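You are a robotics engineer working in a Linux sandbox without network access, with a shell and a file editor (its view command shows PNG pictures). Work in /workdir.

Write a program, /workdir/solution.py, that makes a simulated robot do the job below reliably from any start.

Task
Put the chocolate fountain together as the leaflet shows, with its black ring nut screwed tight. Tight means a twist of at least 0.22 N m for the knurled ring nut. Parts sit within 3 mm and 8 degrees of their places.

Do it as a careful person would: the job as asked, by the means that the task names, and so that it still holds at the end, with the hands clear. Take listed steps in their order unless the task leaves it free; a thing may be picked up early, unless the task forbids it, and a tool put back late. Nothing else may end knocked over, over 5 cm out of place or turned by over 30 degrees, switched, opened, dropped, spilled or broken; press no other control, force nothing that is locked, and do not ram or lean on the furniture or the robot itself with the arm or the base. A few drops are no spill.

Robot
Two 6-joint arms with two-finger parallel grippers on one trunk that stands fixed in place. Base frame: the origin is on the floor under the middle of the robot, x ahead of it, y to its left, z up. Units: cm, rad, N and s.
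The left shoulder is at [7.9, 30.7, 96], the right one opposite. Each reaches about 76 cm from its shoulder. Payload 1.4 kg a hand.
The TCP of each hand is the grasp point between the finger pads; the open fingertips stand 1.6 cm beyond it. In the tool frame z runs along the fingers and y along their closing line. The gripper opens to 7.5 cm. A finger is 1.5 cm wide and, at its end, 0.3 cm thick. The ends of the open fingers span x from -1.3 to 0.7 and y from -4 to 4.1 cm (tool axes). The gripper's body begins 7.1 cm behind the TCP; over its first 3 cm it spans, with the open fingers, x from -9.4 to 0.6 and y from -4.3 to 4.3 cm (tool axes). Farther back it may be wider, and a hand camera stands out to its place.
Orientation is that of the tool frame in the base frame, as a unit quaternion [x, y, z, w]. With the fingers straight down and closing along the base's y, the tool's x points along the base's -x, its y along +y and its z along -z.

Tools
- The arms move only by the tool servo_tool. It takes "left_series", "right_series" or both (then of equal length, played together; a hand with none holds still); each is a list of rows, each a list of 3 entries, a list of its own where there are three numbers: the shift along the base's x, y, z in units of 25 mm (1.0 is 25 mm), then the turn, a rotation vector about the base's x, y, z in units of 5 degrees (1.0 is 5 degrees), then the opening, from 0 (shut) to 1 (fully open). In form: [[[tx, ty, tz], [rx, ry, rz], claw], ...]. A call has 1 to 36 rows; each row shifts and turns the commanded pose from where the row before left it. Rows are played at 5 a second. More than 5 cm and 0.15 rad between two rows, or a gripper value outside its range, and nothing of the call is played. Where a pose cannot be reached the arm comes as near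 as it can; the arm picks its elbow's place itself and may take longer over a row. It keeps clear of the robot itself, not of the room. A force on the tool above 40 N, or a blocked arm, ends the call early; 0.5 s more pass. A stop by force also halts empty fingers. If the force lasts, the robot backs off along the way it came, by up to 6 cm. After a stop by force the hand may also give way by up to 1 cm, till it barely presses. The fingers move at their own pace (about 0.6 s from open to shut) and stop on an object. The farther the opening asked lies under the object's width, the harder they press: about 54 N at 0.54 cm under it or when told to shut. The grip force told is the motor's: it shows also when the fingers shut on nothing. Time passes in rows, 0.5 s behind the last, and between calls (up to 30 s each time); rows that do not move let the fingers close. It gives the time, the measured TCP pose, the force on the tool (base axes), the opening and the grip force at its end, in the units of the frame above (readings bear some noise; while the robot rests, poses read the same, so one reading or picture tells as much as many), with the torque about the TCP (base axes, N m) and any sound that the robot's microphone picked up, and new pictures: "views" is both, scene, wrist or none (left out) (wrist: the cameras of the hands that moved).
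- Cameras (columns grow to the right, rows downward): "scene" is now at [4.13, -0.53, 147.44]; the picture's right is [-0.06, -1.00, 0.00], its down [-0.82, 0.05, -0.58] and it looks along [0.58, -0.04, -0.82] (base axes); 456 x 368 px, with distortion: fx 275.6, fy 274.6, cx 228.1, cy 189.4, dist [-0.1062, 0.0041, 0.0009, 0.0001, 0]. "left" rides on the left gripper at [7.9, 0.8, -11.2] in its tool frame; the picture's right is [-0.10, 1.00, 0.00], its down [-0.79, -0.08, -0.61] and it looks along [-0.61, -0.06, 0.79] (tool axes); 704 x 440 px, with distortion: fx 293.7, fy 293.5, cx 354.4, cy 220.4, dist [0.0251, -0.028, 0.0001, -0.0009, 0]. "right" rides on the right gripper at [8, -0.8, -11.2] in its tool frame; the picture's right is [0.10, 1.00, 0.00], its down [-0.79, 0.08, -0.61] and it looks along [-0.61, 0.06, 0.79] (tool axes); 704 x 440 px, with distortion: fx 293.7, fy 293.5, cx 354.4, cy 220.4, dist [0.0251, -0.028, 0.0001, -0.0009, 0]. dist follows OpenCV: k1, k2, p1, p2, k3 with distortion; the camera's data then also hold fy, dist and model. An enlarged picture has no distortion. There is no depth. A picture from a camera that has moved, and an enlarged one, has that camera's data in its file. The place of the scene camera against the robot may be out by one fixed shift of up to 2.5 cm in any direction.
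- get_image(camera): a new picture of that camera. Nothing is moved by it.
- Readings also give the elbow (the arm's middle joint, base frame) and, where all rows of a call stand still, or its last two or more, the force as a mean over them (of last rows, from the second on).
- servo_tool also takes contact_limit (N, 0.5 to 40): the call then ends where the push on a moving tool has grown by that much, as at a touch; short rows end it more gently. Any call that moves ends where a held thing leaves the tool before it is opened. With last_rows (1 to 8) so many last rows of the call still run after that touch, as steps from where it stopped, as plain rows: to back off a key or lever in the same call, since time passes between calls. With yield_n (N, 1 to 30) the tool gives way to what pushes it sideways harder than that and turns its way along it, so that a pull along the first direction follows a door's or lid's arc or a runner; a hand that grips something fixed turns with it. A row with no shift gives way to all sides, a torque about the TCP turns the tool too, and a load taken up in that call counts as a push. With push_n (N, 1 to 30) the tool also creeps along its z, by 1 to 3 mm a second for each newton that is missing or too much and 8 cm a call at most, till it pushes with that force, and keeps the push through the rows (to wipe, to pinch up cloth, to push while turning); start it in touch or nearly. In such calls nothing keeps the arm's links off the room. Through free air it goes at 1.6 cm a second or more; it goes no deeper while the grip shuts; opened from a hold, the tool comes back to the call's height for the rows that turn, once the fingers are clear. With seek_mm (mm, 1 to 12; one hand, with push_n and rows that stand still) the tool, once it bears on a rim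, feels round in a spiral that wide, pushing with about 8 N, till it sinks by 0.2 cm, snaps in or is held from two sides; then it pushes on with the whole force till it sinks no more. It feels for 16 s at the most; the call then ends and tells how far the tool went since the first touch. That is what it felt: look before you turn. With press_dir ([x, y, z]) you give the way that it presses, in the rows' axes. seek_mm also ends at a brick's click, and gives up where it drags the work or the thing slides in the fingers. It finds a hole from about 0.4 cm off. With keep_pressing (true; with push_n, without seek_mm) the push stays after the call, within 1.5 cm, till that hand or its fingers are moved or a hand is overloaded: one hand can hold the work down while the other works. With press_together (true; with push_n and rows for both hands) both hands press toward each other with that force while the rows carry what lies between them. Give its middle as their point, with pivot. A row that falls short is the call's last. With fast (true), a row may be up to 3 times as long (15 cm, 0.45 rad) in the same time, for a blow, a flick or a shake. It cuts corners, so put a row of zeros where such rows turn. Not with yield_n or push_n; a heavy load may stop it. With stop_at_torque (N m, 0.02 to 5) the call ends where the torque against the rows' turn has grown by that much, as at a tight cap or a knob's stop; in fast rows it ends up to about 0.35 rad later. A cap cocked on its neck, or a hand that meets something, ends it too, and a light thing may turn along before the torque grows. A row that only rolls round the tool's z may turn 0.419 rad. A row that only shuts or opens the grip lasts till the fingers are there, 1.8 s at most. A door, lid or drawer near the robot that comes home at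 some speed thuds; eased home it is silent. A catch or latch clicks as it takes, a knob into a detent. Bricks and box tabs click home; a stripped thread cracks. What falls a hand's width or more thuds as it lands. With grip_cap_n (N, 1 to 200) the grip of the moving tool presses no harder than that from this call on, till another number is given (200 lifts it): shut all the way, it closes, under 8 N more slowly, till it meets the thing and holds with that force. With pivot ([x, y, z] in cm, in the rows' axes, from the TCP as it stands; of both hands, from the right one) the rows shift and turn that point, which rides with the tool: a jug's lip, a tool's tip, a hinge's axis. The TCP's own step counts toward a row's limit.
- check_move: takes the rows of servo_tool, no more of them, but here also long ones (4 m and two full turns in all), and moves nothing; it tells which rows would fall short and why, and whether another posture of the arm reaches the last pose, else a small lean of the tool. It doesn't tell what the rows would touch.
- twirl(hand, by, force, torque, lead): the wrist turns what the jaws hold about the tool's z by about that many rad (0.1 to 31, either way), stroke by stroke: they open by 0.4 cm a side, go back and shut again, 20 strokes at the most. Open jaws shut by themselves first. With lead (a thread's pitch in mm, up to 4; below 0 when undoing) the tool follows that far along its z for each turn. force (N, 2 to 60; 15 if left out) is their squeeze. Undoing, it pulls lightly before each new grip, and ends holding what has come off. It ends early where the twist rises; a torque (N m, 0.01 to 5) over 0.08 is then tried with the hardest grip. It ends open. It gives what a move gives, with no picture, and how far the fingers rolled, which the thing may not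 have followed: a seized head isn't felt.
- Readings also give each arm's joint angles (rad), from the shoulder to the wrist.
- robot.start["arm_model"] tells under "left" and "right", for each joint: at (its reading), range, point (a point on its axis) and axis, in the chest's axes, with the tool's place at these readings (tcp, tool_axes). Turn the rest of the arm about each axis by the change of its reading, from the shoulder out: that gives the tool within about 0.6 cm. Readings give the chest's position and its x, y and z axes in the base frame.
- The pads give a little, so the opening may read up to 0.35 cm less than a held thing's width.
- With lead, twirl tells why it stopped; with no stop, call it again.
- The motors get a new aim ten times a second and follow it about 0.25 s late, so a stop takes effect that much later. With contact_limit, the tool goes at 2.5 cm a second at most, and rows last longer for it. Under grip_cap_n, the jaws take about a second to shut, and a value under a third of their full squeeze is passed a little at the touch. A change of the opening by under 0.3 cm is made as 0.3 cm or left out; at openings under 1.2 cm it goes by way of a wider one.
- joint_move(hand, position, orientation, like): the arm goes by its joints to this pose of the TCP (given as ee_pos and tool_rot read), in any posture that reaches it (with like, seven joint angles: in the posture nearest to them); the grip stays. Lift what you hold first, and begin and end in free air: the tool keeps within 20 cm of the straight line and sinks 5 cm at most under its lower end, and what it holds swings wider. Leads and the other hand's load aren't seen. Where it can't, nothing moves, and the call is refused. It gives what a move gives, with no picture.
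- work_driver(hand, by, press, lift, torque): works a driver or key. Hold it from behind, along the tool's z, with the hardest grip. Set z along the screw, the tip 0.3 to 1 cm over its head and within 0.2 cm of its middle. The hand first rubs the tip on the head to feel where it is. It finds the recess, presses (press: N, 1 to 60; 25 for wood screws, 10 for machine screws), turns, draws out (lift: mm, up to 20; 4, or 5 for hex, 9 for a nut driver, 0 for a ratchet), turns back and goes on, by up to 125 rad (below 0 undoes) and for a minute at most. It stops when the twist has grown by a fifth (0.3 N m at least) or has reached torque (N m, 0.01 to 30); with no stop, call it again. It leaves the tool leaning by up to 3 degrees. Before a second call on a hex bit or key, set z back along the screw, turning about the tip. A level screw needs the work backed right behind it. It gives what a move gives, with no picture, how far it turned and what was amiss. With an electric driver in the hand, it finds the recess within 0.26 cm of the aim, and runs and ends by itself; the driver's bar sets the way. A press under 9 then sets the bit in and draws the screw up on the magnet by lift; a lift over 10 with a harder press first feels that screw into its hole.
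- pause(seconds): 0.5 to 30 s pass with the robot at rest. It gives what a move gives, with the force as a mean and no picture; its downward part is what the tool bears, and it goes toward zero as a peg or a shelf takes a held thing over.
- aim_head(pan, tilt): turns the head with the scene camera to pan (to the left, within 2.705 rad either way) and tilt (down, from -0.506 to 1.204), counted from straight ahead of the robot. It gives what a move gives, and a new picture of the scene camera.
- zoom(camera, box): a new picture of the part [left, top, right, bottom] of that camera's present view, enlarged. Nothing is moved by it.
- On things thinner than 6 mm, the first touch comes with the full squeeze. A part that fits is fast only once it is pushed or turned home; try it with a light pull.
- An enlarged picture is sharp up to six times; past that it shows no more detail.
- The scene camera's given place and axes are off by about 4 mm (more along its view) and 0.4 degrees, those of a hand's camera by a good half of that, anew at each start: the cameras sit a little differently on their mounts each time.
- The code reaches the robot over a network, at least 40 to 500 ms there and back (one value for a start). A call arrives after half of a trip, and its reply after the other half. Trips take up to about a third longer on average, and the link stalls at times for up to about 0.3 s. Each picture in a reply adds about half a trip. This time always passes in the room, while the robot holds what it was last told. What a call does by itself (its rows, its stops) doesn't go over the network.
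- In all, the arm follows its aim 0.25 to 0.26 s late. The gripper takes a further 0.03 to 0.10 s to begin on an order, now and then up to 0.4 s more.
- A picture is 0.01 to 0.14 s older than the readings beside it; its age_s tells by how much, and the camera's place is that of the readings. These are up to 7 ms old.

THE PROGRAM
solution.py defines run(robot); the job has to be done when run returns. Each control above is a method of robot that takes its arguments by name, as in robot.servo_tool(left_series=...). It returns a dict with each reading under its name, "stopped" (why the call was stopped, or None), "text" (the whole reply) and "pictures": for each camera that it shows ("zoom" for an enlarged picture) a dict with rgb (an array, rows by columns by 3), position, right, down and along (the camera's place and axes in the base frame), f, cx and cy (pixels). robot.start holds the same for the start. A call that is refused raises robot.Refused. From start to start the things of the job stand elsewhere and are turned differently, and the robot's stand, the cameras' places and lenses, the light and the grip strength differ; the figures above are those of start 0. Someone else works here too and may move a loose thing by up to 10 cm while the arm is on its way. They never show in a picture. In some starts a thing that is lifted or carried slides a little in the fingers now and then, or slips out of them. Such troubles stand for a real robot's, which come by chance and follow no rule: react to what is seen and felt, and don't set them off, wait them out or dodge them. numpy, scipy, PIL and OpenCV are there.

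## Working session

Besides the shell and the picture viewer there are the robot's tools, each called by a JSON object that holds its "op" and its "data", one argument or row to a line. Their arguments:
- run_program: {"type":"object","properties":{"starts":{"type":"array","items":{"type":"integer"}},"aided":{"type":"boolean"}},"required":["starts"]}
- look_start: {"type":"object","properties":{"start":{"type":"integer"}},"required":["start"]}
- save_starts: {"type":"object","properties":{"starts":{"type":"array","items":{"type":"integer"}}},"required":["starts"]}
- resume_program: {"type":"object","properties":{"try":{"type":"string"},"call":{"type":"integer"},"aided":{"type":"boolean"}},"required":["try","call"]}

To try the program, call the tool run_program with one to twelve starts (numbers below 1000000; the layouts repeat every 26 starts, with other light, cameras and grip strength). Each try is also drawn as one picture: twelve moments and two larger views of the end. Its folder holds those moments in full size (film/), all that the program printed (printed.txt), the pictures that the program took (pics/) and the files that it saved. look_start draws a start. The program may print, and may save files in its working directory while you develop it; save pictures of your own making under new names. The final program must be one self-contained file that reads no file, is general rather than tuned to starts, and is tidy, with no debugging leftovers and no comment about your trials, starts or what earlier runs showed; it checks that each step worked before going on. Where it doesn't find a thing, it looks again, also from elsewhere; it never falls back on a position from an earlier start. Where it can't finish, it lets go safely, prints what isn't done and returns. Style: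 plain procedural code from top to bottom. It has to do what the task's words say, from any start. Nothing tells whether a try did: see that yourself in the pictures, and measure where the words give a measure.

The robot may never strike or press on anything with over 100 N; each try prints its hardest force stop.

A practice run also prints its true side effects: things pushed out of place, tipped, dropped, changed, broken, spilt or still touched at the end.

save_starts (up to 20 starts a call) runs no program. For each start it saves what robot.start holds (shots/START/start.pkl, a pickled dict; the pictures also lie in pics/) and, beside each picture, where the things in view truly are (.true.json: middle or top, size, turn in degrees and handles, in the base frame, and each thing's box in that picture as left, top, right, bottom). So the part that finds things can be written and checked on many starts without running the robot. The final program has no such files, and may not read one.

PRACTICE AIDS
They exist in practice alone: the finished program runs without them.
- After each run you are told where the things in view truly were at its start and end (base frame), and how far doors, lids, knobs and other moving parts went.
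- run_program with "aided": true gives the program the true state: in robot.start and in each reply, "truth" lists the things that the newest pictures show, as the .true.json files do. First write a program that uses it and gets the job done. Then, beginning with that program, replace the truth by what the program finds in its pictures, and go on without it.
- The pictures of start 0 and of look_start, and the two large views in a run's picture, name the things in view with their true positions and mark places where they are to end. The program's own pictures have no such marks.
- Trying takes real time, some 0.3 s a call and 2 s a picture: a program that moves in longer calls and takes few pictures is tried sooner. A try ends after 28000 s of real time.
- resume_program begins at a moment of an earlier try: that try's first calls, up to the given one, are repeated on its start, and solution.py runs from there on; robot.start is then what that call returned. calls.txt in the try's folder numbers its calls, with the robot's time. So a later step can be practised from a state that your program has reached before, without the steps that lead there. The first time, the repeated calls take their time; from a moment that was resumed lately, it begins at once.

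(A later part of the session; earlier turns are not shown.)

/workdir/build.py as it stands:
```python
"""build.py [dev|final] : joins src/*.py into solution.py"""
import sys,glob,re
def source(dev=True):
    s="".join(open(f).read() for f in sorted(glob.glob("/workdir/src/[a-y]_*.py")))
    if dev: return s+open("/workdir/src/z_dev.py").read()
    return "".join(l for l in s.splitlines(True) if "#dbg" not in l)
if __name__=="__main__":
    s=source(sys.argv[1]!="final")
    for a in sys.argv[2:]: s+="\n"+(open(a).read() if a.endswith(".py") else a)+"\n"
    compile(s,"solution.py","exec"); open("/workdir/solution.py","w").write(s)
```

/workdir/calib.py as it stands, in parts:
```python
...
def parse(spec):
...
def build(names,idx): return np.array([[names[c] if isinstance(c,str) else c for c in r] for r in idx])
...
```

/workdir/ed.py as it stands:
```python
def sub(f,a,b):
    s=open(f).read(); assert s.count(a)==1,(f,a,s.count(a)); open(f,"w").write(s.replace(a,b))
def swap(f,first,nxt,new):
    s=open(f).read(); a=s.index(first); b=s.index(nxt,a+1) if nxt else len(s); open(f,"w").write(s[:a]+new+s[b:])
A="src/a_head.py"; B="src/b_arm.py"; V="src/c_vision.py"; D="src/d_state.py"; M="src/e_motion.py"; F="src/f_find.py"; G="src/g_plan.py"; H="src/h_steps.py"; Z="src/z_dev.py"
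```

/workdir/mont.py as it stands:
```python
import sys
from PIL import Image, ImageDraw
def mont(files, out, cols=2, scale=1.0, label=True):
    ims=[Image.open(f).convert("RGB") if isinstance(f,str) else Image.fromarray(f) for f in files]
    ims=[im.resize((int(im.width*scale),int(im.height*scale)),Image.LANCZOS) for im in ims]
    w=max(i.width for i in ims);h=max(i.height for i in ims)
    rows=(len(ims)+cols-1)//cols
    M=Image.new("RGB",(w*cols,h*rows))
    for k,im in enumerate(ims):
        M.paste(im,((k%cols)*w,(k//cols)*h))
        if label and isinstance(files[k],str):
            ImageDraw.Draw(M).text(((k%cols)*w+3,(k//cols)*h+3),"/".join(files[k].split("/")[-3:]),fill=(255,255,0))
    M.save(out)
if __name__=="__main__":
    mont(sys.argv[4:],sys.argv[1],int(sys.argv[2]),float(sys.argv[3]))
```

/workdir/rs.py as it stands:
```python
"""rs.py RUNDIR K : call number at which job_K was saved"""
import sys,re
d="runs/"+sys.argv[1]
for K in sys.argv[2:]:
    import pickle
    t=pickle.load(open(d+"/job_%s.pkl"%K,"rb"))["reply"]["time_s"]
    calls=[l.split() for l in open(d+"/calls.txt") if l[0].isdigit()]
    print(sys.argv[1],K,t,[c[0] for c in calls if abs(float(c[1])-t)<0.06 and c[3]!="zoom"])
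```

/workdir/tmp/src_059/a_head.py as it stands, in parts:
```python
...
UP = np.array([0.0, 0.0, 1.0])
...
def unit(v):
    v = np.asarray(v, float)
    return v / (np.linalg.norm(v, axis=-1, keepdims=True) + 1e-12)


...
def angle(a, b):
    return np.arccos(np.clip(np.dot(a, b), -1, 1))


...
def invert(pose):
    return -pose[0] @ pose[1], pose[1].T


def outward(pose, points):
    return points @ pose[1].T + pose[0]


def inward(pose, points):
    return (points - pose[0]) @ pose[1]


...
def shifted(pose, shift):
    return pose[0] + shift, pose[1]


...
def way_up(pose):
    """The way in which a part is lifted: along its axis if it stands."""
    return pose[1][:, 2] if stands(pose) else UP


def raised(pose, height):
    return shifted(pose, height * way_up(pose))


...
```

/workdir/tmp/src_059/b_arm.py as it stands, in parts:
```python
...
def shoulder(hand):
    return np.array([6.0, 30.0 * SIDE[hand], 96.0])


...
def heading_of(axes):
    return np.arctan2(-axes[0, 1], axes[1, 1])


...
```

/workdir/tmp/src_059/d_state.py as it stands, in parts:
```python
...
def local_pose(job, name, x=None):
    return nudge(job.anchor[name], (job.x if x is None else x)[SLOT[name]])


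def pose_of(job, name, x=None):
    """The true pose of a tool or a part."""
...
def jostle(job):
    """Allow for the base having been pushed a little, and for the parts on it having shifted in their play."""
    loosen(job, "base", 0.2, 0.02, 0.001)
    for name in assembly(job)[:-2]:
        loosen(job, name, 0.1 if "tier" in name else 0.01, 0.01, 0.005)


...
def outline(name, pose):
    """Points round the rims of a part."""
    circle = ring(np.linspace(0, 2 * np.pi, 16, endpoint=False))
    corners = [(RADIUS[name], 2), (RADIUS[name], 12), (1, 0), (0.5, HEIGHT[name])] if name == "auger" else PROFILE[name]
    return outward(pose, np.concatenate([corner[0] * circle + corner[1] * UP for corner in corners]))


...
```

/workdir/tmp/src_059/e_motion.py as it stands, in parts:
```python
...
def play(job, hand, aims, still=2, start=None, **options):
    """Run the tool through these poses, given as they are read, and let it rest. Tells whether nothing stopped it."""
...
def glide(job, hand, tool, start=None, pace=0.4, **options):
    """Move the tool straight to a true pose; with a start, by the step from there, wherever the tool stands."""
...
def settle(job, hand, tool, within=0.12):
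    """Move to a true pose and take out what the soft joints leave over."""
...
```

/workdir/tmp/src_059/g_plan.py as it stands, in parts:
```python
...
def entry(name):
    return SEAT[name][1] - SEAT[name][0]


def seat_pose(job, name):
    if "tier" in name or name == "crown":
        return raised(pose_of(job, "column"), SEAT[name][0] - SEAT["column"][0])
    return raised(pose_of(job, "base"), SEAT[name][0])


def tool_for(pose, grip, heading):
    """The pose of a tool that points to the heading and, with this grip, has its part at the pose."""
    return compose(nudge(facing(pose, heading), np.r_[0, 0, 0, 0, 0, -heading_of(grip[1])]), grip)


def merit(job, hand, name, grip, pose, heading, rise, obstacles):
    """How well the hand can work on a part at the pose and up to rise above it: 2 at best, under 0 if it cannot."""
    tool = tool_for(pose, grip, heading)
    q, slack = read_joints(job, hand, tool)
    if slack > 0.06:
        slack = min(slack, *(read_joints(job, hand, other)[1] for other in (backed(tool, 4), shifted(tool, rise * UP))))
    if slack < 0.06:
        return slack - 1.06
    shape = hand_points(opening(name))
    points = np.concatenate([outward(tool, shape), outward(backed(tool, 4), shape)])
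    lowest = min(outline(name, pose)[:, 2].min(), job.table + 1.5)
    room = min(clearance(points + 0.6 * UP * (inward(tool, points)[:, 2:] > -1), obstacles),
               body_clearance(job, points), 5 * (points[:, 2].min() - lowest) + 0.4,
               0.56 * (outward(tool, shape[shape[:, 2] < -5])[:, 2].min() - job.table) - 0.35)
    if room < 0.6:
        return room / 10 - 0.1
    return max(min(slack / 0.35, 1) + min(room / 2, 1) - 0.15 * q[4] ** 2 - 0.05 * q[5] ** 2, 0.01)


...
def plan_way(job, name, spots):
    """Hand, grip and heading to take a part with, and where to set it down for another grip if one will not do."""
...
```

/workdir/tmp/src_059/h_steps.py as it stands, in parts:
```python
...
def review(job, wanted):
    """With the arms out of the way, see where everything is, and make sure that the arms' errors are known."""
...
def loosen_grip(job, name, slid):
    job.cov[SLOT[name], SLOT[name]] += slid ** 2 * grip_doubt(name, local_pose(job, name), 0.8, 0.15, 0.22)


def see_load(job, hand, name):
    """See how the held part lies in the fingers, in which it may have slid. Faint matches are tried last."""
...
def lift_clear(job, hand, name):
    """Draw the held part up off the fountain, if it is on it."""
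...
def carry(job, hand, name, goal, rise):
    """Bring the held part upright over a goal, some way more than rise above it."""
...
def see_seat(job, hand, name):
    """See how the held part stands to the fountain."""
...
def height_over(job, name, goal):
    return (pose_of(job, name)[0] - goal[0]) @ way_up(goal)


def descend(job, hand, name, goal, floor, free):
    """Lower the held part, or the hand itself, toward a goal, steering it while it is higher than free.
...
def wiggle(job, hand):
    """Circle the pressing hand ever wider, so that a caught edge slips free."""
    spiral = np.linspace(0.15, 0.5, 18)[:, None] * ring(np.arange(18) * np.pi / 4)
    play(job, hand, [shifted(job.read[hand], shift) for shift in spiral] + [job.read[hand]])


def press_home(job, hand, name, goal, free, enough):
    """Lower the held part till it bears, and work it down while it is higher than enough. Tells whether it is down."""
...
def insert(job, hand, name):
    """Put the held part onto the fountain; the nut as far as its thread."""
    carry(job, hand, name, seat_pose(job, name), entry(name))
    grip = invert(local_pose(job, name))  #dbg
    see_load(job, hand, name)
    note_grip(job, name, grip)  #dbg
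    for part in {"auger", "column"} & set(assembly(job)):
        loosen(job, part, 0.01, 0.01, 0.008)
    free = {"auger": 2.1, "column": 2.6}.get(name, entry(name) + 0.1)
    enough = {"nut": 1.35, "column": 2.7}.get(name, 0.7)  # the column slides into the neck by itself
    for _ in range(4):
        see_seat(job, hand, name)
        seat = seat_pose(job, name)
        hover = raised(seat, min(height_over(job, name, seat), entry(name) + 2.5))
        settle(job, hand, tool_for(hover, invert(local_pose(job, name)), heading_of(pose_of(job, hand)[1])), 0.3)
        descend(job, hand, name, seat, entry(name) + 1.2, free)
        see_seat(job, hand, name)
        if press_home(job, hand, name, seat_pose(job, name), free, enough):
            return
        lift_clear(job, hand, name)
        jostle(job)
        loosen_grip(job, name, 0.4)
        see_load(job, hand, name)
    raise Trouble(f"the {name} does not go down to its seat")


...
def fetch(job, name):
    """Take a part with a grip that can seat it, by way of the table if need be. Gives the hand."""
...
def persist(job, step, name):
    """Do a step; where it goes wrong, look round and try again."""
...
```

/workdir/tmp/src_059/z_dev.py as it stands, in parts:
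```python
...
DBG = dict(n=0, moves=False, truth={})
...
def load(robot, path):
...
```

```bash
cd /workdir && cat e11.py; python rs.py 059_start173 9; python rs.py 059_start179 9;  python rs.py 059_start169 9; sed -n '/^def descend/,/^def swivel/p;/^def press_home/,/^def back_off/p' src/h_steps.py | grep -n "dbg"
cat > e19.py <<'EOF'
def press_variant(job, hand, name, goal, free, enough, how):
    for _ in range(12):
        pressed = descend(job, hand, name, goal, -1.5, free)
        height = height_over(job, name, goal)
        DBG["hs"].append(round(height, 2))
        if how == "wiggle" and height > enough:
            wiggle(job, hand)
        sunk = height - height_over(job, name, goal)
        glide(job, hand, shifted(pose_of(job, hand), max(pressed - sunk - 0.5 * (sunk > 0.25), 0) * way_up(goal)))
        if how == "seek" and height > enough:
            still_pushing = play(job, hand, [], 3, push_n=7, seek_mm=4, press_dir=list(-goal[1][:, 2]))
            level = pose_of(job, name)[0] + 1.5 * still_pushing * UP, goal[1]
            glide(job, hand, tool_for(level, invert(local_pose(job, name)), heading_of(pose_of(job, hand)[1])))
        sank = height_over(job, name, goal) < height - 0.25
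        if not sank:
            break
    return height_over(job, name, goal) < enough


def trials(job, hows, offs):
    name = "nut"
    review(job, name)
    hand = fetch(job, name)
    carry(job, hand, name, seat_pose(job, name), entry(name))
    see_load(job, hand, name)
    for off in offs:
        for how in hows:
            free = entry(name) + 0.1
            see_seat(job, hand, name)
            seat = seat_pose(job, name)
            hover = raised(seat, min(height_over(job, name, seat), entry(name) + 2.5))
            settle(job, hand, tool_for(hover, invert(local_pose(job, name)), heading_of(pose_of(job, hand)[1])), 0.3)
            descend(job, hand, name, seat, entry(name) + 1.2, free)
            see_seat(job, hand, name)
            DBG["hs"] = []
            base, before = pose_of(job, "base")[0], local_pose(job, name)
            ok = press_variant(job, hand, name, shifted(seat_pose(job, name), np.r_[off, 0]), free, 1.3, how)
            where = inward(seat_pose(job, name), pose_of(job, name)[0])
            lift_clear(job, hand, name)
            jostle(job)
            loosen_grip(job, name, 0.4)
            see_load(job, hand, name)
            see_seat(job, hand, name)
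            print(how[:4], off, DBG["hs"], np.round(where[:2], 2), "tip %.0f" % np.degrees(angle(before[1][:, 2], local_pose(job, name)[1][:, 2])), "base %.1f" % np.linalg.norm(pose_of(job, "base")[0] - base))
EOF
```

```text
def pick_job(robot, run, K):
    import glob
    best = min(glob.glob("/workdir/runs/%s_start*/job_%d.pkl" % (run, K)), key=lambda p: abs(pickle.load(open(p, "rb"))["reply"]["time_s"] - robot.start["time_s"])
               + np.linalg.norm(np.array(pickle.load(open(p, "rb"))["reply"]["left_ee_pos"]) - robot.start["left_ee_pos"]))
    print(best)
    return load(robot, best)
059_start173 9 123.8 ['91']
059_start179 9 205.6 ['128']
059_start169 9 143.3 ['86']
15:        note_step(job, hand, name, goal)  #dbg
32:            note_step(job, hand, name, goal, "wiggle")  #dbg
38:            note_step(job, hand, name, goal, "seek")  #dbg
42:        note(job, "pressed %.2f at %.2f" % (pressed, height), "sank" if sank else "", job.reply.get(hand + "_mean force"))  #dbg
51:    grip = invert(local_pose(job, name))  #dbg
53:    note_grip(job, name, grip)  #dbg
```

```bash
cd /workdir && python build.py dev e11.py e19.py 'def run(robot):
    job = pick_job(robot, "059", 9)
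    trials(job, ["wiggle"], [(0, 0), (0.15, 0), (-0.2, 0), (0, 0.2), (0, -0.2), (0.1, 0.1), (0, 0), (0.25, 0)])'
```

```text
(no output)
```

{"op": "resume_program", "data": {
  "try": "059_start173",
  "call": 91,
  "aided": true
}}

```text
start 173: the program ran to its end; ended at 319 s after 183 calls; force stops 0; side effects: wj ring is still touched; picture: runs/060_start173/film.png
truly, at the start (base frame, cm): fountain base middle [53.4, 17.1, 78.3], turned -126.0 degrees; fountain basin middle [56.5, 47.4, 76.7], turned -176.0 degrees; fountain auger middle [52.5, -18.9, 82.8], turned -90.0 degrees; fountain column middle [70.6, -14.3, 82.1], turned -89.0 degrees; large fountain tier middle [58.5, -6.4, 77.1], turned -90.0 degrees; medium fountain tier middle [40.0, -2.5, 77.1], turned -135.0 degrees; small fountain tier middle [42.0, -21.6, 77.1], turned -179.0 degrees; fountain crown middle [37.6, 54.7, 76.6], turned -151.0 degrees; knurled ring nut middle [36.6, 33.5, 75.7], turned -121.0 degrees; green peg board middle [51.0, -11.4, 75.3], turned -90.0 degrees; green draining board middle [51.4, 43.8, 74.5], turned -86.0 degrees
truly, at the end (base frame, cm): fountain base middle [53.0, 17.2, 78.3], turned -127.0 degrees; fountain basin middle [53.3, 16.9, 81.9], turned 149.0 degrees; fountain auger middle [52.5, -18.9, 82.8], turned -90.0 degrees; fountain column middle [70.6, -14.3, 82.1], turned -89.0 degrees; large fountain tier middle [58.5, -6.4, 77.1], turned -90.0 degrees; medium fountain tier middle [40.0, -2.5, 77.1], turned -135.0 degrees; small fountain tier middle [42.0, -21.6, 77.1], turned -179.0 degrees; fountain crown middle [37.6, 54.7, 76.6], turned -151.0 degrees; knurled ring nut middle [53.4, 16.9, 84.6], turned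 -94.0 degrees; leaflet middle [81.0, 25.7, 87.3], turned -83.0 degrees; green draining board middle [51.4, 43.8, 74.5], turned -86.0 degrees; green peg board middle [51.0, -11.4, 75.3], turned -90.0 degrees
/workdir/runs/059_start173/job_9.pkl
wigg (0, 0) [np.float64(1.74), np.float64(0.78)] [-0.05  0.03] tip 1 base 0.1
wigg (0.15, 0) [np.float64(1.88)] [ 0.12 -0.  ] tip 3 base 0.0
wigg (-0.2, 0) [np.float64(0.76)] [-0.08  0.02] tip 0 base 0.0
wigg (0, 0.2) [np.float64(0.76)] [-0.01  0.13] tip 0 base 0.1
wigg (0, -0.2) [np.float64(1.83), np.float64(0.8)] [-0.07 -0.06] tip 0 base 0.1
wigg (0.1, 0.1) [np.float64(1.64), np.float64(1.09)] [ 0.11 -0.02] tip 11 base 0.0
wigg (0, 0) [np.float64(0.64)] [ 0.01 -0.01] tip 0 base 0.1
wigg (0.25, 0) [np.float64(2.07)] [ 0.84 -0.15] tip 1 base 0.0
```

{"op": "resume_program", "data": {
  "try": "059_start179",
  "call": 128,
  "aided": true
}}

```text
start 179: the program ran to its end; ended at 417 s after 176 calls; force stops 0; side effects: wj ring is still touched; picture: runs/061_start179/film.png
truly, at the start (base frame, cm): fountain base middle [53.1, 8.2, 78.3], turned 81.0 degrees; fountain basin middle [57.8, 43.4, 76.7], turned 2.0 degrees; fountain auger middle [47.6, -30.0, 82.8], turned -90.0 degrees; fountain column middle [66.9, -28.9, 82.1], turned -58.0 degrees; large fountain tier middle [57.8, -11.3, 76.8], turned 48.0 degrees; medium fountain tier middle [31.2, -8.3, 76.7], turned -62.0 degrees; small fountain tier middle [30.4, -29.4, 77.0], turned -74.0 degrees; fountain crown middle [34.3, 40.2, 76.3], turned -159.0 degrees; knurled ring nut middle [40.7, 22.4, 75.8], turned 39.0 degrees; green peg board middle [46.1, -22.5, 75.3], turned -90.0 degrees; green draining board middle [50.8, 33.3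, 74.5], turned -87.0 degrees
truly, at the end (base frame, cm): fountain base middle [53.1, 8.2, 78.3], turned 81.0 degrees; fountain basin middle [52.9, 8.3, 81.9], turned -46.0 degrees; fountain auger middle [47.6, -30.0, 82.8], turned -90.0 degrees; fountain column middle [66.9, -28.9, 82.1], turned -58.0 degrees; large fountain tier middle [57.8, -11.3, 76.8], turned 48.0 degrees; medium fountain tier middle [31.2, -8.3, 76.7], turned -62.0 degrees; small fountain tier middle [30.4, -29.4, 77.0], turned -74.0 degrees; fountain crown middle [34.3, 40.2, 76.3], turned -159.0 degrees; knurled ring nut middle [52.9, 8.3, 84.4], turned 22.0 degrees; green draining board middle [50.9, 33.3, 74.5], turned -87.0 degrees; leaflet middle [80.3, 1.3, 87.3], turned -95.0 degrees; green peg board middle [46.1, -22.5, 75.3], turned -90.0 degrees
/workdir/runs/059_start179/job_9.pkl
wigg (0, 0) [np.float64(1.85), np.float64(0.79)] [-0.11 -0.02] tip 0 base 0.0
wigg (0.15, 0) [np.float64(1.87)] [ 0.1  -0.02] tip 0 base 0.0
wigg (-0.2, 0) [np.float64(0.72)] [-0.13 -0.08] tip 1 base 0.0
wigg (0, 0.2) [np.float64(0.73)] [-0.03  0.11] tip 0 base 0.0
wigg (0, -0.2) [np.float64(0.75)] [-0.14 -0.12] tip 0 base 0.0
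wigg (0.1, 0.1) [np.float64(1.82), np.float64(0.73)] [-0.03  0.1 ] tip 0 base 0.0
wigg (0, 0) [np.float64(1.76), np.float64(0.75)] [-0.07  0.05] tip 0 base 0.0
wigg (0.25, 0) [np.float64(1.85)] [0.12 0.01] tip 0 base 0.0
```

```bash
cd /workdir && sed -i 's/np.r_\[off, 0\]), free/off[0] * away + off[1] * np.cross(UP, away)), free/; s/^    see_load(job, hand, name)\n    for off/XX/; s/DBG\["hs"\].append(round(height, 2))/DBG["hs"].append(float(round(height, 2)))/' e19.py && sed -i 's/^    for off in offs:/    away = unit((pose_of(job, "base")[0] - shoulder(hand)) * (1, 1, 0))\n    for off in offs:/' e19.py && python build.py dev e11.py e19.py 'def run(robot):
    job = pick_job(robot, "059", 9)
    trials(job, ["seek"], [(-0.15, 0), (-0.25, 0), (-0.35, 0), (-0.45, 0), (-0.2, 0.15), (-0.2, -0.15), (-0.2, 0), (-0.1, 0), (-0.6, 0)])' && for s in 170 178 175; do python rs.py 059_start$s 9; done
```

```text
059_start170 9 215.9 ['144']
059_start178 9 145.2 ['89']
059_start175 9 143.8 ['89']
```

{"op": "resume_program", "data": {
  "try": "059_start173",
  "call": 91,
  "aided": true
}}

```text
start 173: the program ran to its end; ended at 381 s after 207 calls; force stops 0; side effects: wj ring is still touched; picture: runs/062_start173/film.png
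truly, at the start (base frame, cm): fountain base middle [53.4, 17.1, 78.3], turned -126.0 degrees; fountain basin middle [56.5, 47.4, 76.7], turned -176.0 degrees; fountain auger middle [52.5, -18.9, 82.8], turned -90.0 degrees; fountain column middle [70.6, -14.3, 82.1], turned -89.0 degrees; large fountain tier middle [58.5, -6.4, 77.1], turned -90.0 degrees; medium fountain tier middle [40.0, -2.5, 77.1], turned -135.0 degrees; small fountain tier middle [42.0, -21.6, 77.1], turned -179.0 degrees; fountain crown middle [37.6, 54.7, 76.6], turned -151.0 degrees; knurled ring nut middle [36.6, 33.5, 75.7], turned -121.0 degrees; green peg board middle [51.0, -11.4, 75.3], turned -90.0 degrees; green draining board middle [51.4, 43.8, 74.5], turned -86.0 degrees
truly, at the end (base frame, cm): fountain base middle [53.0, 17.1, 78.3], turned -124.0 degrees; fountain basin middle [53.3, 16.9, 81.9], turned 152.0 degrees; fountain auger middle [52.5, -18.9, 82.8], turned -90.0 degrees; fountain column middle [70.6, -14.3, 82.1], turned -89.0 degrees; large fountain tier middle [58.5, -6.4, 77.1], turned -90.0 degrees; medium fountain tier middle [40.0, -2.5, 77.1], turned -135.0 degrees; small fountain tier middle [42.0, -21.6, 77.1], turned -179.0 degrees; knurled ring nut middle [52.7, 16.8, 84.1], turned -91.0 degrees; green draining board middle [51.4, 43.8, 74.5], turned -86.0 degrees; leaflet middle [81.0, 25.7, 87.3], turned -83.0 degrees; green peg board middle [51.0, -11.4, 75.3], turned -90.0 degrees
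/workdir/runs/059_start173/job_9.pkl
seek (-0.15, 0) [0.78] [-0.08  0.03] tip 0 base 0.0
seek (-0.25, 0) [1.37, 0.72] [-0.14 -0.19] tip 0 base 0.1
seek (-0.35, 0) [1.82, 1.07] [ 0.08 -0.11] tip 9 base 0.0
seek (-0.45, 0) [0.73] [-0.09  0.01] tip 1 base 0.0
seek (-0.2, 0.15) [0.74] [-0.03  0.11] tip 0 base 0.0
seek (-0.2, -0.15) [0.76] [-0.13 -0.11] tip 0 base 0.0
seek (-0.2, 0) [0.74] [-0.05  0.12] tip 0 base 0.0
seek (-0.1, 0) [1.76, 0.73] [-0.06 -0.09] tip 0 base 0.1
seek (-0.6, 0) [1.52, 0.71] [-0.15 -0.23] tip 0 base 0.1
```

{"op": "resume_program", "data": {
  "try": "059_start169",
  "call": 86,
  "aided": true
}}

```text
start 169: the program ran to its end; ended at 441 s after 204 calls; force stops 0; side effects: wj ring is still touched; picture: runs/063_start169/film.png
truly, at the start (base frame, cm): fountain base middle [47.2, 4.7, 78.3], turned -73.0 degrees; fountain basin middle [50.8, 41.2, 76.7], turned 160.0 degrees; fountain auger middle [44.5, -33.7, 82.8], turned -90.0 degrees; fountain column middle [66.0, -10.1, 82.1], turned 164.0 degrees; large fountain tier middle [55.3, -26.5, 77.1], turned 103.0 degrees; medium fountain tier middle [31.2, -18.7, 77.1], turned -160.0 degrees; small fountain tier middle [29.9, -34.2, 77.1], turned 12.0 degrees; fountain crown middle [33.5, 34.6, 76.6], turned -104.0 degrees; knurled ring nut middle [34.9, 25.3, 75.8], turned -90.0 degrees; green peg board middle [43.0, -26.2, 75.3], turned -90.0 degrees; green draining board middle [47.0, 33.0, 74.5], turned -104.0 degrees
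truly, at the end (base frame, cm): fountain base middle [47.2, 4.7, 78.3], turned -73.0 degrees; fountain basin middle [47.5, 4.8, 81.9], turned 116.0 degrees; fountain auger middle [44.5, -33.7, 82.8], turned -90.0 degrees; fountain column middle [66.0, -10.1, 82.1], turned 164.0 degrees; large fountain tier middle [55.3, -26.5, 77.1], turned 103.0 degrees; medium fountain tier middle [31.2, -18.7, 77.1], turned -160.0 degrees; small fountain tier middle [29.9, -34.2, 77.1], turned 12.0 degrees; fountain crown middle [33.5, 34.6, 76.6], turned -104.0 degrees; knurled ring nut middle [47.2, 4.8, 84.3], turned -108.0 degrees; green draining board middle [47.0, 33.0, 74.5], turned -104.0 degrees; green peg board middle [43.0, -26.2, 75.3], turned -90.0 degrees; leaflet middle [80.7, 14.5, 87.3], turned -91.0 degrees
/workdir/runs/059_start169/job_9.pkl
seek (-0.15, 0) [0.79] [-0.08 -0.04] tip 0 base 0.0
seek (-0.25, 0) [0.74] [-0.02 -0.03] tip 0 base 0.0
seek (-0.35, 0) [2.17, 0.68] [-0.15 -0.21] tip 1 base 0.0
seek (-0.45, 0) [1.76, 0.69] [-0.15 -0.17] tip 0 base 0.0
seek (-0.2, 0.15) [1.95, 0.72] [0.04 0.16] tip 0 base 0.0
seek (-0.2, -0.15) [1.74, 0.71] [-0.19 -0.18] tip 1 base 0.0
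seek (-0.2, 0) [0.74] [-0.05  0.04] tip 0 base 0.0
seek (-0.1, 0) [0.78] [-0.06  0.01] tip 0 base 0.0
seek (-0.6, 0) [2.01, 0.75] [-0.18 -0.16] tip 0 base 0.0
```

```bash
cd /workdir && cat > tmp/edit2.py <<'EOF'
exec(open("ed.py").read())
sub(H, '''        if press_home(job, hand, name, seat_pose(job, name), free, enough):''',
'''        if press_home(job, hand, name, shifted(seat_pose(job, name), short), free, enough):''')
sub(H, '''# the column slides into the neck by itself
''', '''# the column slides into the neck by itself
    # The arm gives way outward as it presses, so the close-fitting nut is aimed a little short.
    short = 0.2 * (name == "nut") * unit((shoulder(hand) - pose_of(job, "base")[0]) * (1, 1, 0))
''')
EOF
python tmp/edit2.py; D=runs/059_start176/dbg; E=runs/056_start150/dbg; grep -n "look 5[0-9]\|grip\|TAKE nut" runs/056_start150/log.txt | head -14 | cut -c1-90; python mont.py tmp/m.png 3 0.6 $D/037.jpg $D/038.jpg $D/045.jpg $E/050.jpg $E/051.jpg $E/052.jpg
```

```text
37:  108 grip 0.34 58.7
89:  154 TAKE nut left tilt 0.27 heading -1.51 [36.2 26.6 77.3]
117:  219 look 50 s: basin s0.73 n468 odd0.1 d0.01 0.0deg 
120:  219 TAKE nut left tilt 0.27 heading -1.51 [36.2 26.6 77.3]
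122:  226 look 51 l: nut s0.32 n277 odd0.0 d0.79 0.1deg REJECTED
123:  226 look 52 l: nut s0.34 n280 odd1.4 d0.76 1.1deg 
124:  232 look 53 l: nut s0.30 n391 odd0.0 d0.11 0.5deg REJECTED
125:  232 look 54 l: nut s0.28 n392 odd0.4 d0.11 0.5deg 
126:  239 grip 5.31 59.5
127:  241 look 55 l: nut s0.17 n314 odd0.0 d0.98 4.0deg REJECTED
128:  241 look 56 l: nut s0.10 n312 odd0.0 d1.15 7.0deg REJECTED
129:  241 look 57 l: nut s0.17 n318 odd0.0 d0.96 1.1deg REJECTED
130:  241 look 58 l: nut s0.09 n312 odd0.0 d1.14 6.9deg REJECTED
131:  241 look 59 l: nut s0.15 n83 odd0.0 d1.47 42.9deg REJECTED
```

View /workdir/tmp/m.png

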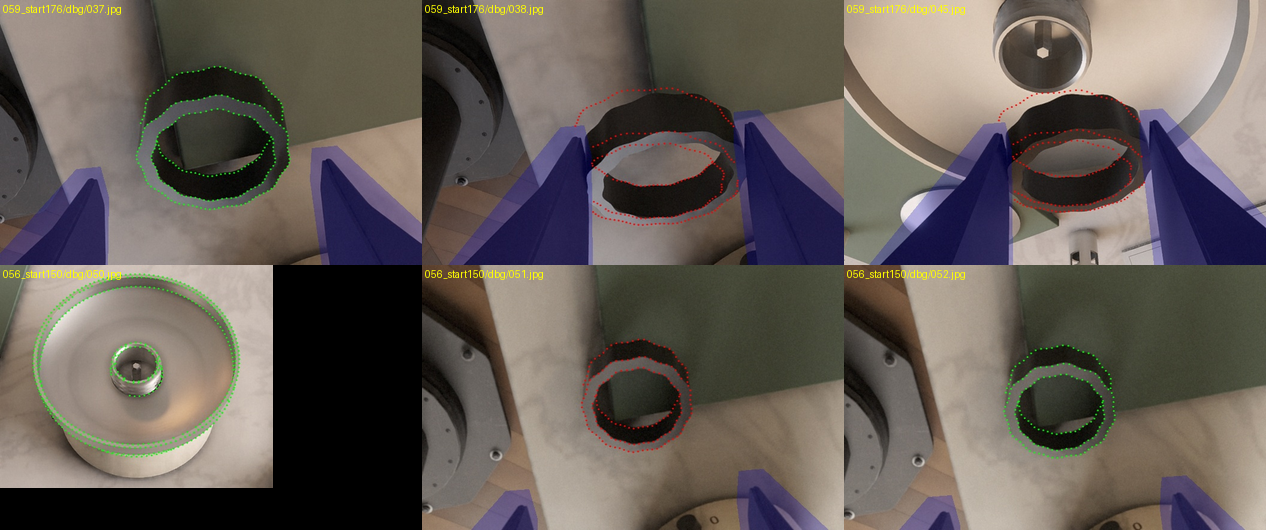

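```bash
cd /workdir && cat > t26.py <<'EOF'
import build, os, glob, sys
exec(build.source(True))
def log(*w, end="\n"): pass
class R: start = {}
for d in sorted(glob.glob("runs/05[69]_start*")):
    job = load(R(), d + "/job_9.pkl")
    pose = pose_of(job, "nut")
    tilt = np.degrees(angle(pose[1][:, 2], UP))
    if tilt < 6: continue
    hand, grip, heading, stop = plan_way(job, "nut", job.spots)
    tool = tool_for(pose, grip, heading)
    tips = outward(tool, np.array([[0.35, s * 3.9, 1.6] for s in (1, -1)]))[:, 2] - outline("nut", pose)[:, 2].min()
    t = open(d + "/log.txt").read(); t = t[t.index("SAVED 9"):]
    g = [l[6:] for l in t.split("\n") if " grip " in l][0]; h = [l[6:] for l in t.split("\n") if "in hand" in l][0]
    print(d[5:], "tilt %.0f toward %.2f heading %.2f roll %.0f tips" % (tilt, np.arctan2(pose[1][1, 2], pose[1][0, 2]), heading, np.degrees(np.arcsin(tool[1][2, 1]))), np.round(tips, 2), g, h)
EOF
python t26.py
```

```text
056_start142 tilt 17 toward -3.03 heading 0.97 roll -12 tips [0.33 2.  ] grip 5.68 54.0 in hand [ 0.1  -0.19  0.07] [-0.5 -1.1  0. ]
056_start147 tilt 18 toward -3.05 heading 0.89 roll -13 tips [0.52 2.24] grip 5.59 57.0 in hand [ 0.07 -0.21  0.06] [-0.2 -0.2  0. ]
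056_start148 tilt 12 toward 1.60 heading 0.74 roll -9 tips [0.45 1.65] grip 5.51 50.3 in hand [-0.1   0.04 -0.09] [0.4 0.4 0. ]
056_start149 tilt 17 toward -3.01 heading -0.05 roll 3 tips [1.35 0.95] grip 5.62 58.9 in hand [-0.14  0.06  0.05] [0.2 2.1 0. ]
056_start150 tilt 18 toward -2.35 heading -1.71 roll 10 tips [2.04 0.67] grip 5.31 59.5 in hand [ 0.16 -0.09  0.13] [-0.1 -0.6  0. ]
056_start151 tilt 19 toward 3.08 heading 1.89 roll -17 tips [0.21 2.49] grip 5.7 53.7 in hand [-0.17 -0.2  -0.08] [-1.1  1.4 -0. ]
059_start168 tilt 17 toward -3.05 heading -0.08 roll 3 tips [1.3  0.91] grip 5.69 54.2 in hand [ 0.05 -0.03 -0.03] [0.5 0.9 0. ]
059_start173 tilt 18 toward -3.06 heading -0.71 roll 13 tips [2.24 0.53] grip 5.62 56.9 in hand [-0.01 -0.35 -0.02] [0.3 0.2 0. ]
059_start174 tilt 12 toward 1.56 heading 0.53 roll -10 tips [0.36 1.76] grip 5.68 49.9 in hand [-0.11  0.17 -0.04] [0.2 0.1 0. ]
059_start175 tilt 17 toward -3.04 heading -1.31 roll 17 tips [2.44 0.21] grip 5.6 58.9 in hand [-0.02 -0.2  -0.02] [ 0.1 -0.3 -0. ]
059_start176 tilt 18 toward -2.31 heading -1.52 roll 12 tips [2.17 0.52] grip 5.46 58.8 in hand [ 0.11 -0.07  0.09] [ 0.1 -0.4 -0. ]
059_start177 tilt 19 toward 3.09 heading 1.92 roll -17 tips [0.24 2.55] grip 5.68 54.0 in hand [-0.    0.1   0.13] [-0.5  0.2 -0. ]
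```

```bash
cd /workdir && cat > tmp/edit3.py <<'EOF'
exec(open("ed.py").read())
sub(G, '''    return max(min(slack / 0.35, 1) + min(room / 2, 1) - 0.15 * q[4] ** 2 - 0.05 * q[5] ** 2, 0.01)''',
'''    askew = 2.5 * abs(tool[1][2, 1]) * (name == "nut")  # it is so flat that the lower finger would graze the table
    return max(min(slack / 0.35, 1) + min(room / 2, 1) - 0.15 * q[4] ** 2 - 0.05 * q[5] ** 2 - askew, 0.01)''')
EOF
python tmp/edit3.py && sed -i 's/np.round(tips, 2), g, h)/np.round(tips, 2), hand, "tilt %.2f" % angle(grip[1][:, 2], -UP), "merit %.2f" % merit(job, hand, "nut", grip, pose, heading, 3, surroundings(job, "nut")), np.round(read_joints(job, hand, tool)[1], 2), stop is None)/' t26.py && python t26.py; python rs.py 059_start176 9; python rs.py 056_start150 9
```

```text
056_start142 tilt 17 toward -3.03 heading -0.03 roll 2 tips [1.25 0.94] left tilt 0.27 merit 1.66 0.59 True
056_start147 tilt 18 toward -3.05 heading 0.69 roll -10 tips [0.62 1.97] left tilt 0.27 merit 1.42 0.36 True
056_start148 tilt 12 toward 1.60 heading 1.54 roll -1 tips [1.03 1.12] left tilt 0.14 merit 1.91 0.74 True
056_start149 tilt 17 toward -3.01 heading 0.15 roll -0 tips [1.13 1.16] left tilt 0.54 merit 1.32 0.73 False
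056_start150 tilt 18 toward -2.35 heading 1.09 roll -5 tips [0.76 1.42] left tilt 0.00 merit 1.58 0.67 True
056_start151 tilt 19 toward 3.08 heading -0.11 roll 1 tips [1.19 1.09] left tilt 0.14 merit 1.64 0.8 True
059_start168 tilt 17 toward -3.05 heading 0.12 roll -0 tips [1.08 1.13] left tilt 0.27 merit 1.98 0.61 True
059_start173 tilt 18 toward -3.06 heading 0.69 roll -10 tips [0.62 1.99] left tilt 0.27 merit 1.41 0.34 True
059_start174 tilt 12 toward 1.56 heading 1.53 roll -0 tips [1.07 1.11] left tilt 0.14 merit 1.92 0.73 True
059_start175 tilt 17 toward -3.04 heading -1.31 roll 17 tips [2.44 0.21] left tilt 0.41 merit 0.37 0.3 True
059_start176 tilt 18 toward -2.31 heading 1.08 roll -4 tips [0.81 1.37] left tilt 0.00 merit 1.60 0.68 True
059_start177 tilt 19 toward 3.09 heading -0.08 roll 1 tips [1.21 1.13] left tilt 0.27 merit 1.95 0.8 True
059_start176 9 148.6 ['96']
056_start150 9 153.8 ['95']
```

```bash
cd /workdir && for k in 0 0.8 1.5; do sed -i -E "s/askew = [0-9.]+ \*/askew = $k */" src/g_plan.py; echo "k=$k"; python t26.py | awk '{printf "%s r%s %s m%s %s | ", substr($1,10), $9, $(NF-4), $(NF-2), $NF} END {print ""}'; done
```

```text
k=0
142 r-12 0.27 m1.81 True | 147 r-13 0.41 m1.54 True | 148 r-9 0.14 m1.99 True | 149 r3 0.54 m1.44 False | 150 r10 0.27 m1.88 True | 151 r-17 0.14 m1.56 True | 168 r3 0.27 m2.00 True | 173 r13 0.41 m1.50 True | 174 r-10 0.14 m1.99 True | 175 r17 0.41 m1.08 True | 176 r12 0.27 m1.92 True | 177 r-17 0.27 m1.52 True | 
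k=0.8
142 r2 0.27 m1.73 True | 147 r-13 0.41 m1.36 True | 148 r-1 0.14 m1.93 True | 149 r3 0.54 m1.40 False | 150 r10 0.27 m1.74 True | 151 r-15 0.41 m1.59 True | 168 r-0 0.27 m1.99 True | 173 r13 0.41 m1.32 True | 174 r-0 0.14 m1.93 True | 175 r17 0.41 m0.85 True | 176 r-4 0.00 m1.72 True | 177 r14 0.14 m1.48 True | 
k=1.5
142 r2 0.27 m1.70 True | 147 r-10 0.27 m1.59 True | 148 r-1 0.14 m1.92 True | 149 r3 0.54 m1.37 False | 150 r10 0.27 m1.62 True | 151 r1 0.14 m1.65 True | 168 r-0 0.27 m1.99 True | 173 r-10 0.27 m1.59 True | 174 r-0 0.14 m1.93 True | 175 r17 0.41 m0.65 True | 176 r-4 0.00 m1.67 True | 177 r1 0.27 m1.96 True | 
```

```bash
cd /workdir && sed -i -E "s/askew = [0-9.]+ \*/askew = 2.5 */; s/# it is so flat that the lower finger would graze the table/# if it slips off its prop, only level fingers still get it/" src/g_plan.py && grep -n "askew" src/g_plan.py && python build.py dev e11.py 'def run(robot):
    import glob
    job = min((pick_job(robot, r, 9) for r in ("056", "059")), key=lambda j: abs(pickle.load(open(max(glob.glob("/workdir/runs/059_start176/job_9.pkl")), "rb"))["reply"]["time_s"] * 0) + np.linalg.norm(j.lens["scene"]["pose"][0] - robot.start["pictures"]["scene"]["position"]) if "scene" in robot.start["pictures"] else 0)
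' >/dev/null; cat > e20.py <<'EOF'
def run(robot):
    import glob
    def gap(p):
        r = pickle.load(open(p, "rb"))["reply"]
        return abs(r["time_s"] - robot.start["time_s"]) + np.linalg.norm(np.array(r["left_ee_pos"]) - robot.start["left_ee_pos"])
    job = load(robot, min(glob.glob("/workdir/runs/05[69]_start*/job_9.pkl"), key=gap))
    persist(job, mount, "nut")
    print(" | ".join(l[6:46].strip() for l in open("log.txt") if any(w in l for w in ("TAKE", " grip ", "pressed", "SEATED", "seek"))))
EOF
python build.py dev e20.py
```

```text
64:    askew = 2.5 * abs(tool[1][2, 1]) * (name == "nut")  # if it slips off its prop, only level fingers still get it
65:    return max(min(slack / 0.35, 1) + min(room / 2, 1) - 0.15 * q[4] ** 2 - 0.05 * q[5] ** 2 - askew, 0.01)
```

{"op": "resume_program", "data": {
  "try": "059_start176",
  "call": 96,
  "aided": true
}}

```text
start 176: the program ran to its end; ended at 203 s after 39 calls; force stops 0; side effects: none; picture: runs/064_start176/film.png
truly, at the start (base frame, cm): fountain base middle [42.5, 10.4, 78.3], turned -158.0 degrees; fountain basin middle [53.9, 45.8, 76.7], turned 76.0 degrees; fountain auger middle [52.6, -25.0, 82.8], turned -90.0 degrees; fountain column middle [71.1, -5.1, 82.1], turned -82.0 degrees; large fountain tier middle [58.6, -12.5, 77.1], turned -90.0 degrees; medium fountain tier middle [35.6, -8.6, 76.8], turned -125.0 degrees; small fountain tier middle [44.0, -27.3, 77.1], turned 120.0 degrees; fountain crown middle [38.6, 50.8, 76.3], turned -82.0 degrees; knurled ring nut middle [37.0, 26.0, 75.6], turned 142.0 degrees; green peg board middle [51.1, -17.5, 75.3], turned -90.0 degrees; green draining board middle [50.6, 37.4, 74.5], turned -89.0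 degrees
truly, at the end (base frame, cm): fountain base middle [42.4, 10.4, 78.3], turned -158.0 degrees; fountain basin middle [42.5, 10.1, 81.9], turned 34.0 degrees; fountain auger middle [52.6, -25.0, 82.8], turned -90.0 degrees; fountain column middle [71.1, -5.1, 82.1], turned -82.0 degrees; large fountain tier middle [58.6, -12.5, 77.1], turned -90.0 degrees; medium fountain tier middle [35.6, -8.6, 76.8], turned -125.0 degrees; small fountain tier middle [44.0, -27.3, 77.1], turned 120.0 degrees; fountain crown middle [38.6, 50.8, 76.3], turned -82.0 degrees; knurled ring nut middle [42.6, 10.1, 82.2], turned 18.0 degrees
TAKE nut left tilt 0.00 heading 1.08 [37 | grip 5.62 58.8 | pressed 0.64 at 0.83  [0.57, 0.28, -0.41 | SEATED nut [-0.01  0.01  0.79] 0.3 deg
```

{"op": "resume_program", "data": {
  "try": "056_start150",
  "call": 95,
  "aided": true
}}

```text
start 150: the program ran to its end; ended at 217 s after 46 calls; force stops 0; side effects: none; picture: runs/065_start150/film.png
truly, at the start (base frame, cm): fountain base middle [42.5, 10.4, 78.3], turned -158.0 degrees; fountain basin middle [53.9, 45.8, 76.7], turned 76.0 degrees; fountain auger middle [52.6, -25.0, 82.8], turned -90.0 degrees; fountain column middle [71.1, -5.1, 82.1], turned -82.0 degrees; large fountain tier middle [58.6, -12.5, 77.1], turned -90.0 degrees; medium fountain tier middle [35.6, -8.6, 76.8], turned -125.0 degrees; small fountain tier middle [44.0, -27.3, 77.1], turned 120.0 degrees; fountain crown middle [38.6, 50.8, 76.3], turned -82.0 degrees; knurled ring nut middle [37.0, 26.0, 75.6], turned 142.0 degrees; green peg board middle [51.1, -17.5, 75.3], turned -90.0 degrees; green draining board middle [50.6, 37.4, 74.5], turned -89.0 degrees
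truly, at the end (base frame, cm): fountain base middle [42.4, 10.4, 78.3], turned -158.0 degrees; fountain basin middle [42.6, 10.1, 81.9], turned 38.0 degrees; fountain auger middle [52.6, -25.0, 82.8], turned -90.0 degrees; fountain column middle [71.1, -5.1, 82.1], turned -82.0 degrees; large fountain tier middle [58.6, -12.5, 77.1], turned -90.0 degrees; medium fountain tier middle [35.6, -8.6, 76.8], turned -125.0 degrees; small fountain tier middle [44.0, -27.3, 77.1], turned 120.0 degrees; fountain crown middle [38.6, 50.8, 76.3], turned -82.0 degrees; knurled ring nut middle [42.6, 10.2, 82.2], turned 3.0 degrees
TAKE nut left tilt 0.00 heading 1.09 [36 | grip 5.57 59.0 | pressed 0.77 at 0.79  [1.46, -0.46, 0.61 | SEATED nut [-0.    0.02  0.78] 0.5 deg
```

{"op": "resume_program", "data": {
  "try": "059_start173",
  "call": 91,
  "aided": true
}}

```text
start 173: the program ran to its end; ended at 175 s after 42 calls; force stops 0; side effects: none; picture: runs/066_start173/film.png
truly, at the start (base frame, cm): fountain base middle [53.4, 17.1, 78.3], turned -126.0 degrees; fountain basin middle [56.5, 47.4, 76.7], turned -176.0 degrees; fountain auger middle [52.5, -18.9, 82.8], turned -90.0 degrees; fountain column middle [70.6, -14.3, 82.1], turned -89.0 degrees; large fountain tier middle [58.5, -6.4, 77.1], turned -90.0 degrees; medium fountain tier middle [40.0, -2.5, 77.1], turned -135.0 degrees; small fountain tier middle [42.0, -21.6, 77.1], turned -179.0 degrees; fountain crown middle [37.6, 54.7, 76.6], turned -151.0 degrees; knurled ring nut middle [36.6, 33.5, 75.7], turned -121.0 degrees; green peg board middle [51.0, -11.4, 75.3], turned -90.0 degrees; green draining board middle [51.4, 43.8, 74.5], turned -86.0 degrees
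truly, at the end (base frame, cm): fountain base middle [53.4, 17.1, 78.3], turned -126.0 degrees; fountain basin middle [53.6, 16.9, 81.9], turned 150.0 degrees; fountain auger middle [52.5, -18.9, 82.8], turned -90.0 degrees; fountain column middle [70.6, -14.3, 82.1], turned -89.0 degrees; large fountain tier middle [58.5, -6.4, 77.1], turned -90.0 degrees; medium fountain tier middle [40.0, -2.5, 77.1], turned -135.0 degrees; small fountain tier middle [42.0, -21.6, 77.1], turned -179.0 degrees; fountain crown middle [37.6, 54.7, 76.6], turned -151.0 degrees; knurled ring nut middle [53.6, 17.0, 82.2], turned -175.0 degrees
TAKE nut left tilt 0.27 heading 0.69 [36 | grip 5.59 56.8 | pressed 0.69 at 0.81  [-1.71, 0.01, 0.19 | SEATED nut [-0.03  0.    0.79] 0.3 deg
```

```bash
cd /workdir && sed -i 's/    askew = 2.5 \* abs(tool\[1\]\[2, 1\]) \* (name == "nut").*/    askew = 2.5 * abs(tool[1][2, 1]) * (name == "nut")  # level fingers still get a nut that slips off its prop/' src/g_plan.py && awk '/SAVED 7/,/SAVED 6/' runs/059_start173/log.txt | grep "pressed\|TROUBLE\|SEATED\|TAKE\|off\|wiggle\|in hand\|auger s" | cut -c1-100 | head -44
```

```text
  799 look 146 s: auger s0.55 n252 odd0.0 d0.01 0.0deg 
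  799 TAKE auger left tilt 1.22 heading -0.80 [ 53.5 -19.3  75.6]
  811 look 152 l: auger s0.60 n369 odd1.7 d0.91 0.7deg 
  814 look 153 l: auger s0.46 n262 odd3.2 d1.21 0.9deg 
  819 look 154 l: auger s0.45 n250 odd1.1 d0.36 0.2deg 
  826 look 155 l: auger s0.45 n210 odd1.7 d0.24 0.3deg 
  826 in hand [ 0.33 -0.32  0.01] [0.2 0.2 0. ]
  831 look 156 l: auger s0.55 n198 odd2.9 d0.89 3.6deg 
  831 in hand [-0.02 -0.02 -0.01] [ 0.8 -3.3 -0. ]
           auger s0.50 n94 odd1.2 d0.53 0.2deg 
  831 look 158 l: auger s0.54 n203 odd0.8 d0.05 0.2deg 
  831 off [-1.24 -0.13  6.58]
           auger s0.46 n69 odd1.2 d0.18 0.1deg 
  838 look 160 l: auger s0.51 n204 odd0.4 d0.02 0.1deg 
  838 off [0.04 0.29 3.6 ]
  862 pressed 0.69 at 0.86 sank [0.72, -0.38, 0.64]
  867 pressed 1.15 at 0.22  [0.37, 0.68, -1.22]
  870 look 161 l: auger s0.52 n245 odd1.5 d0.53 0.8deg 
           auger s0.44 n255 odd1.8 d0.27 0.5deg 
  878 SEATED auger [ 0.02 -0.01  0.35] 0.2 deg
  878 TROUBLE 
           auger s0.54 n203 odd1.8 d0.27 0.3deg 
  878 SEATED auger [ 0.03 -0.03  0.16] 0.3 deg
           auger s0.50 n259 odd1.0 d0.17 0.1deg 
  878 SEATED auger [ 0.04 -0.03  0.12] 0.2 deg
```

```bash
cd /workdir && rm -rf tmp/src_067 && cp -r src tmp/src_067 && python build.py final && awk 'length>120' solution.py; grep -n -i "truth\|open(\|dbg\|pickle\|note(" solution.py; python -c "import ast;ast.parse(open('solution.py').read())" && cp solution.py tmp/final_067.py && diff tmp/final_057.py solution.py
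```

```text
556a557,563
> def jostle(job):
>     """Allow for the base having been pushed a little, and for the parts on it having shifted in their play."""
>     loosen(job, "base", 0.2, 0.02, 0.001)
>     for name in assembly(job)[:-2]:
>         loosen(job, name, 0.1 if "tier" in name else 0.01, 0.01, 0.005)
> 
> 
975c982,984
<     return bool({"base", "basin"} & set(look(job, "scene", assembly(job), least=0.36)))
---
>     """Whether the base or its basin is seen. They are matched first, so that the looser parts cannot mislead."""
>     stack = assembly(job)
>     return bool(set(stack[-2:]) & set(look(job, "scene", stack[-2:] + stack[:-2], least=0.36)))
1021c1030
<         loosen(job, "base", 0.2, 0.02, 0.001)
---
>         jostle(job)
1040c1049
<         put(job, name, "base", (SEAT[name][0] * UP, np.eye(3)), doubt(0.05, 0.5, 0.02, 1.2 * (name in PATTERNED)))
---
>         put(job, name, "base", (SEAT[name][0] * UP, np.eye(3)), doubt(0.08, 0.5, 0.02, 1.2 * (name in PATTERNED)))
1121c1130,1131
<     return max(min(slack / 0.35, 1) + min(room / 2, 1) - 0.15 * q[4] ** 2 - 0.05 * q[5] ** 2, 0.01)
---
>     askew = 2.5 * abs(tool[1][2, 1]) * (name == "nut")  # level fingers still get a nut that slips off its prop
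>     return max(min(slack / 0.35, 1) + min(room / 2, 1) - 0.15 * q[4] ** 2 - 0.05 * q[5] ** 2 - askew, 0.01)
1425a1436,1437
>     # The arm gives way outward as it presses, so the close-fitting nut is aimed a little short.
>     short = 0.2 * (name == "nut") * unit((shoulder(hand) - pose_of(job, "base")[0]) * (1, 1, 0))
1433c1445
<         if press_home(job, hand, name, seat_pose(job, name), free, enough):
---
>         if press_home(job, hand, name, shifted(seat_pose(job, name), short), free, enough):
1435a1448
>         jostle(job)
1461c1474
<             and np.hypot(*off[:2]) < 0.25 and np.hypot(*off[3:5]) < 0.12)
---
>             and np.hypot(*off[:2]) < 0.3 and np.hypot(*off[3:5]) < 0.12)
1502c1515
<         loosen(job, "base", 0.15, 0.02, 0.001)
---
>         jostle(job)
```

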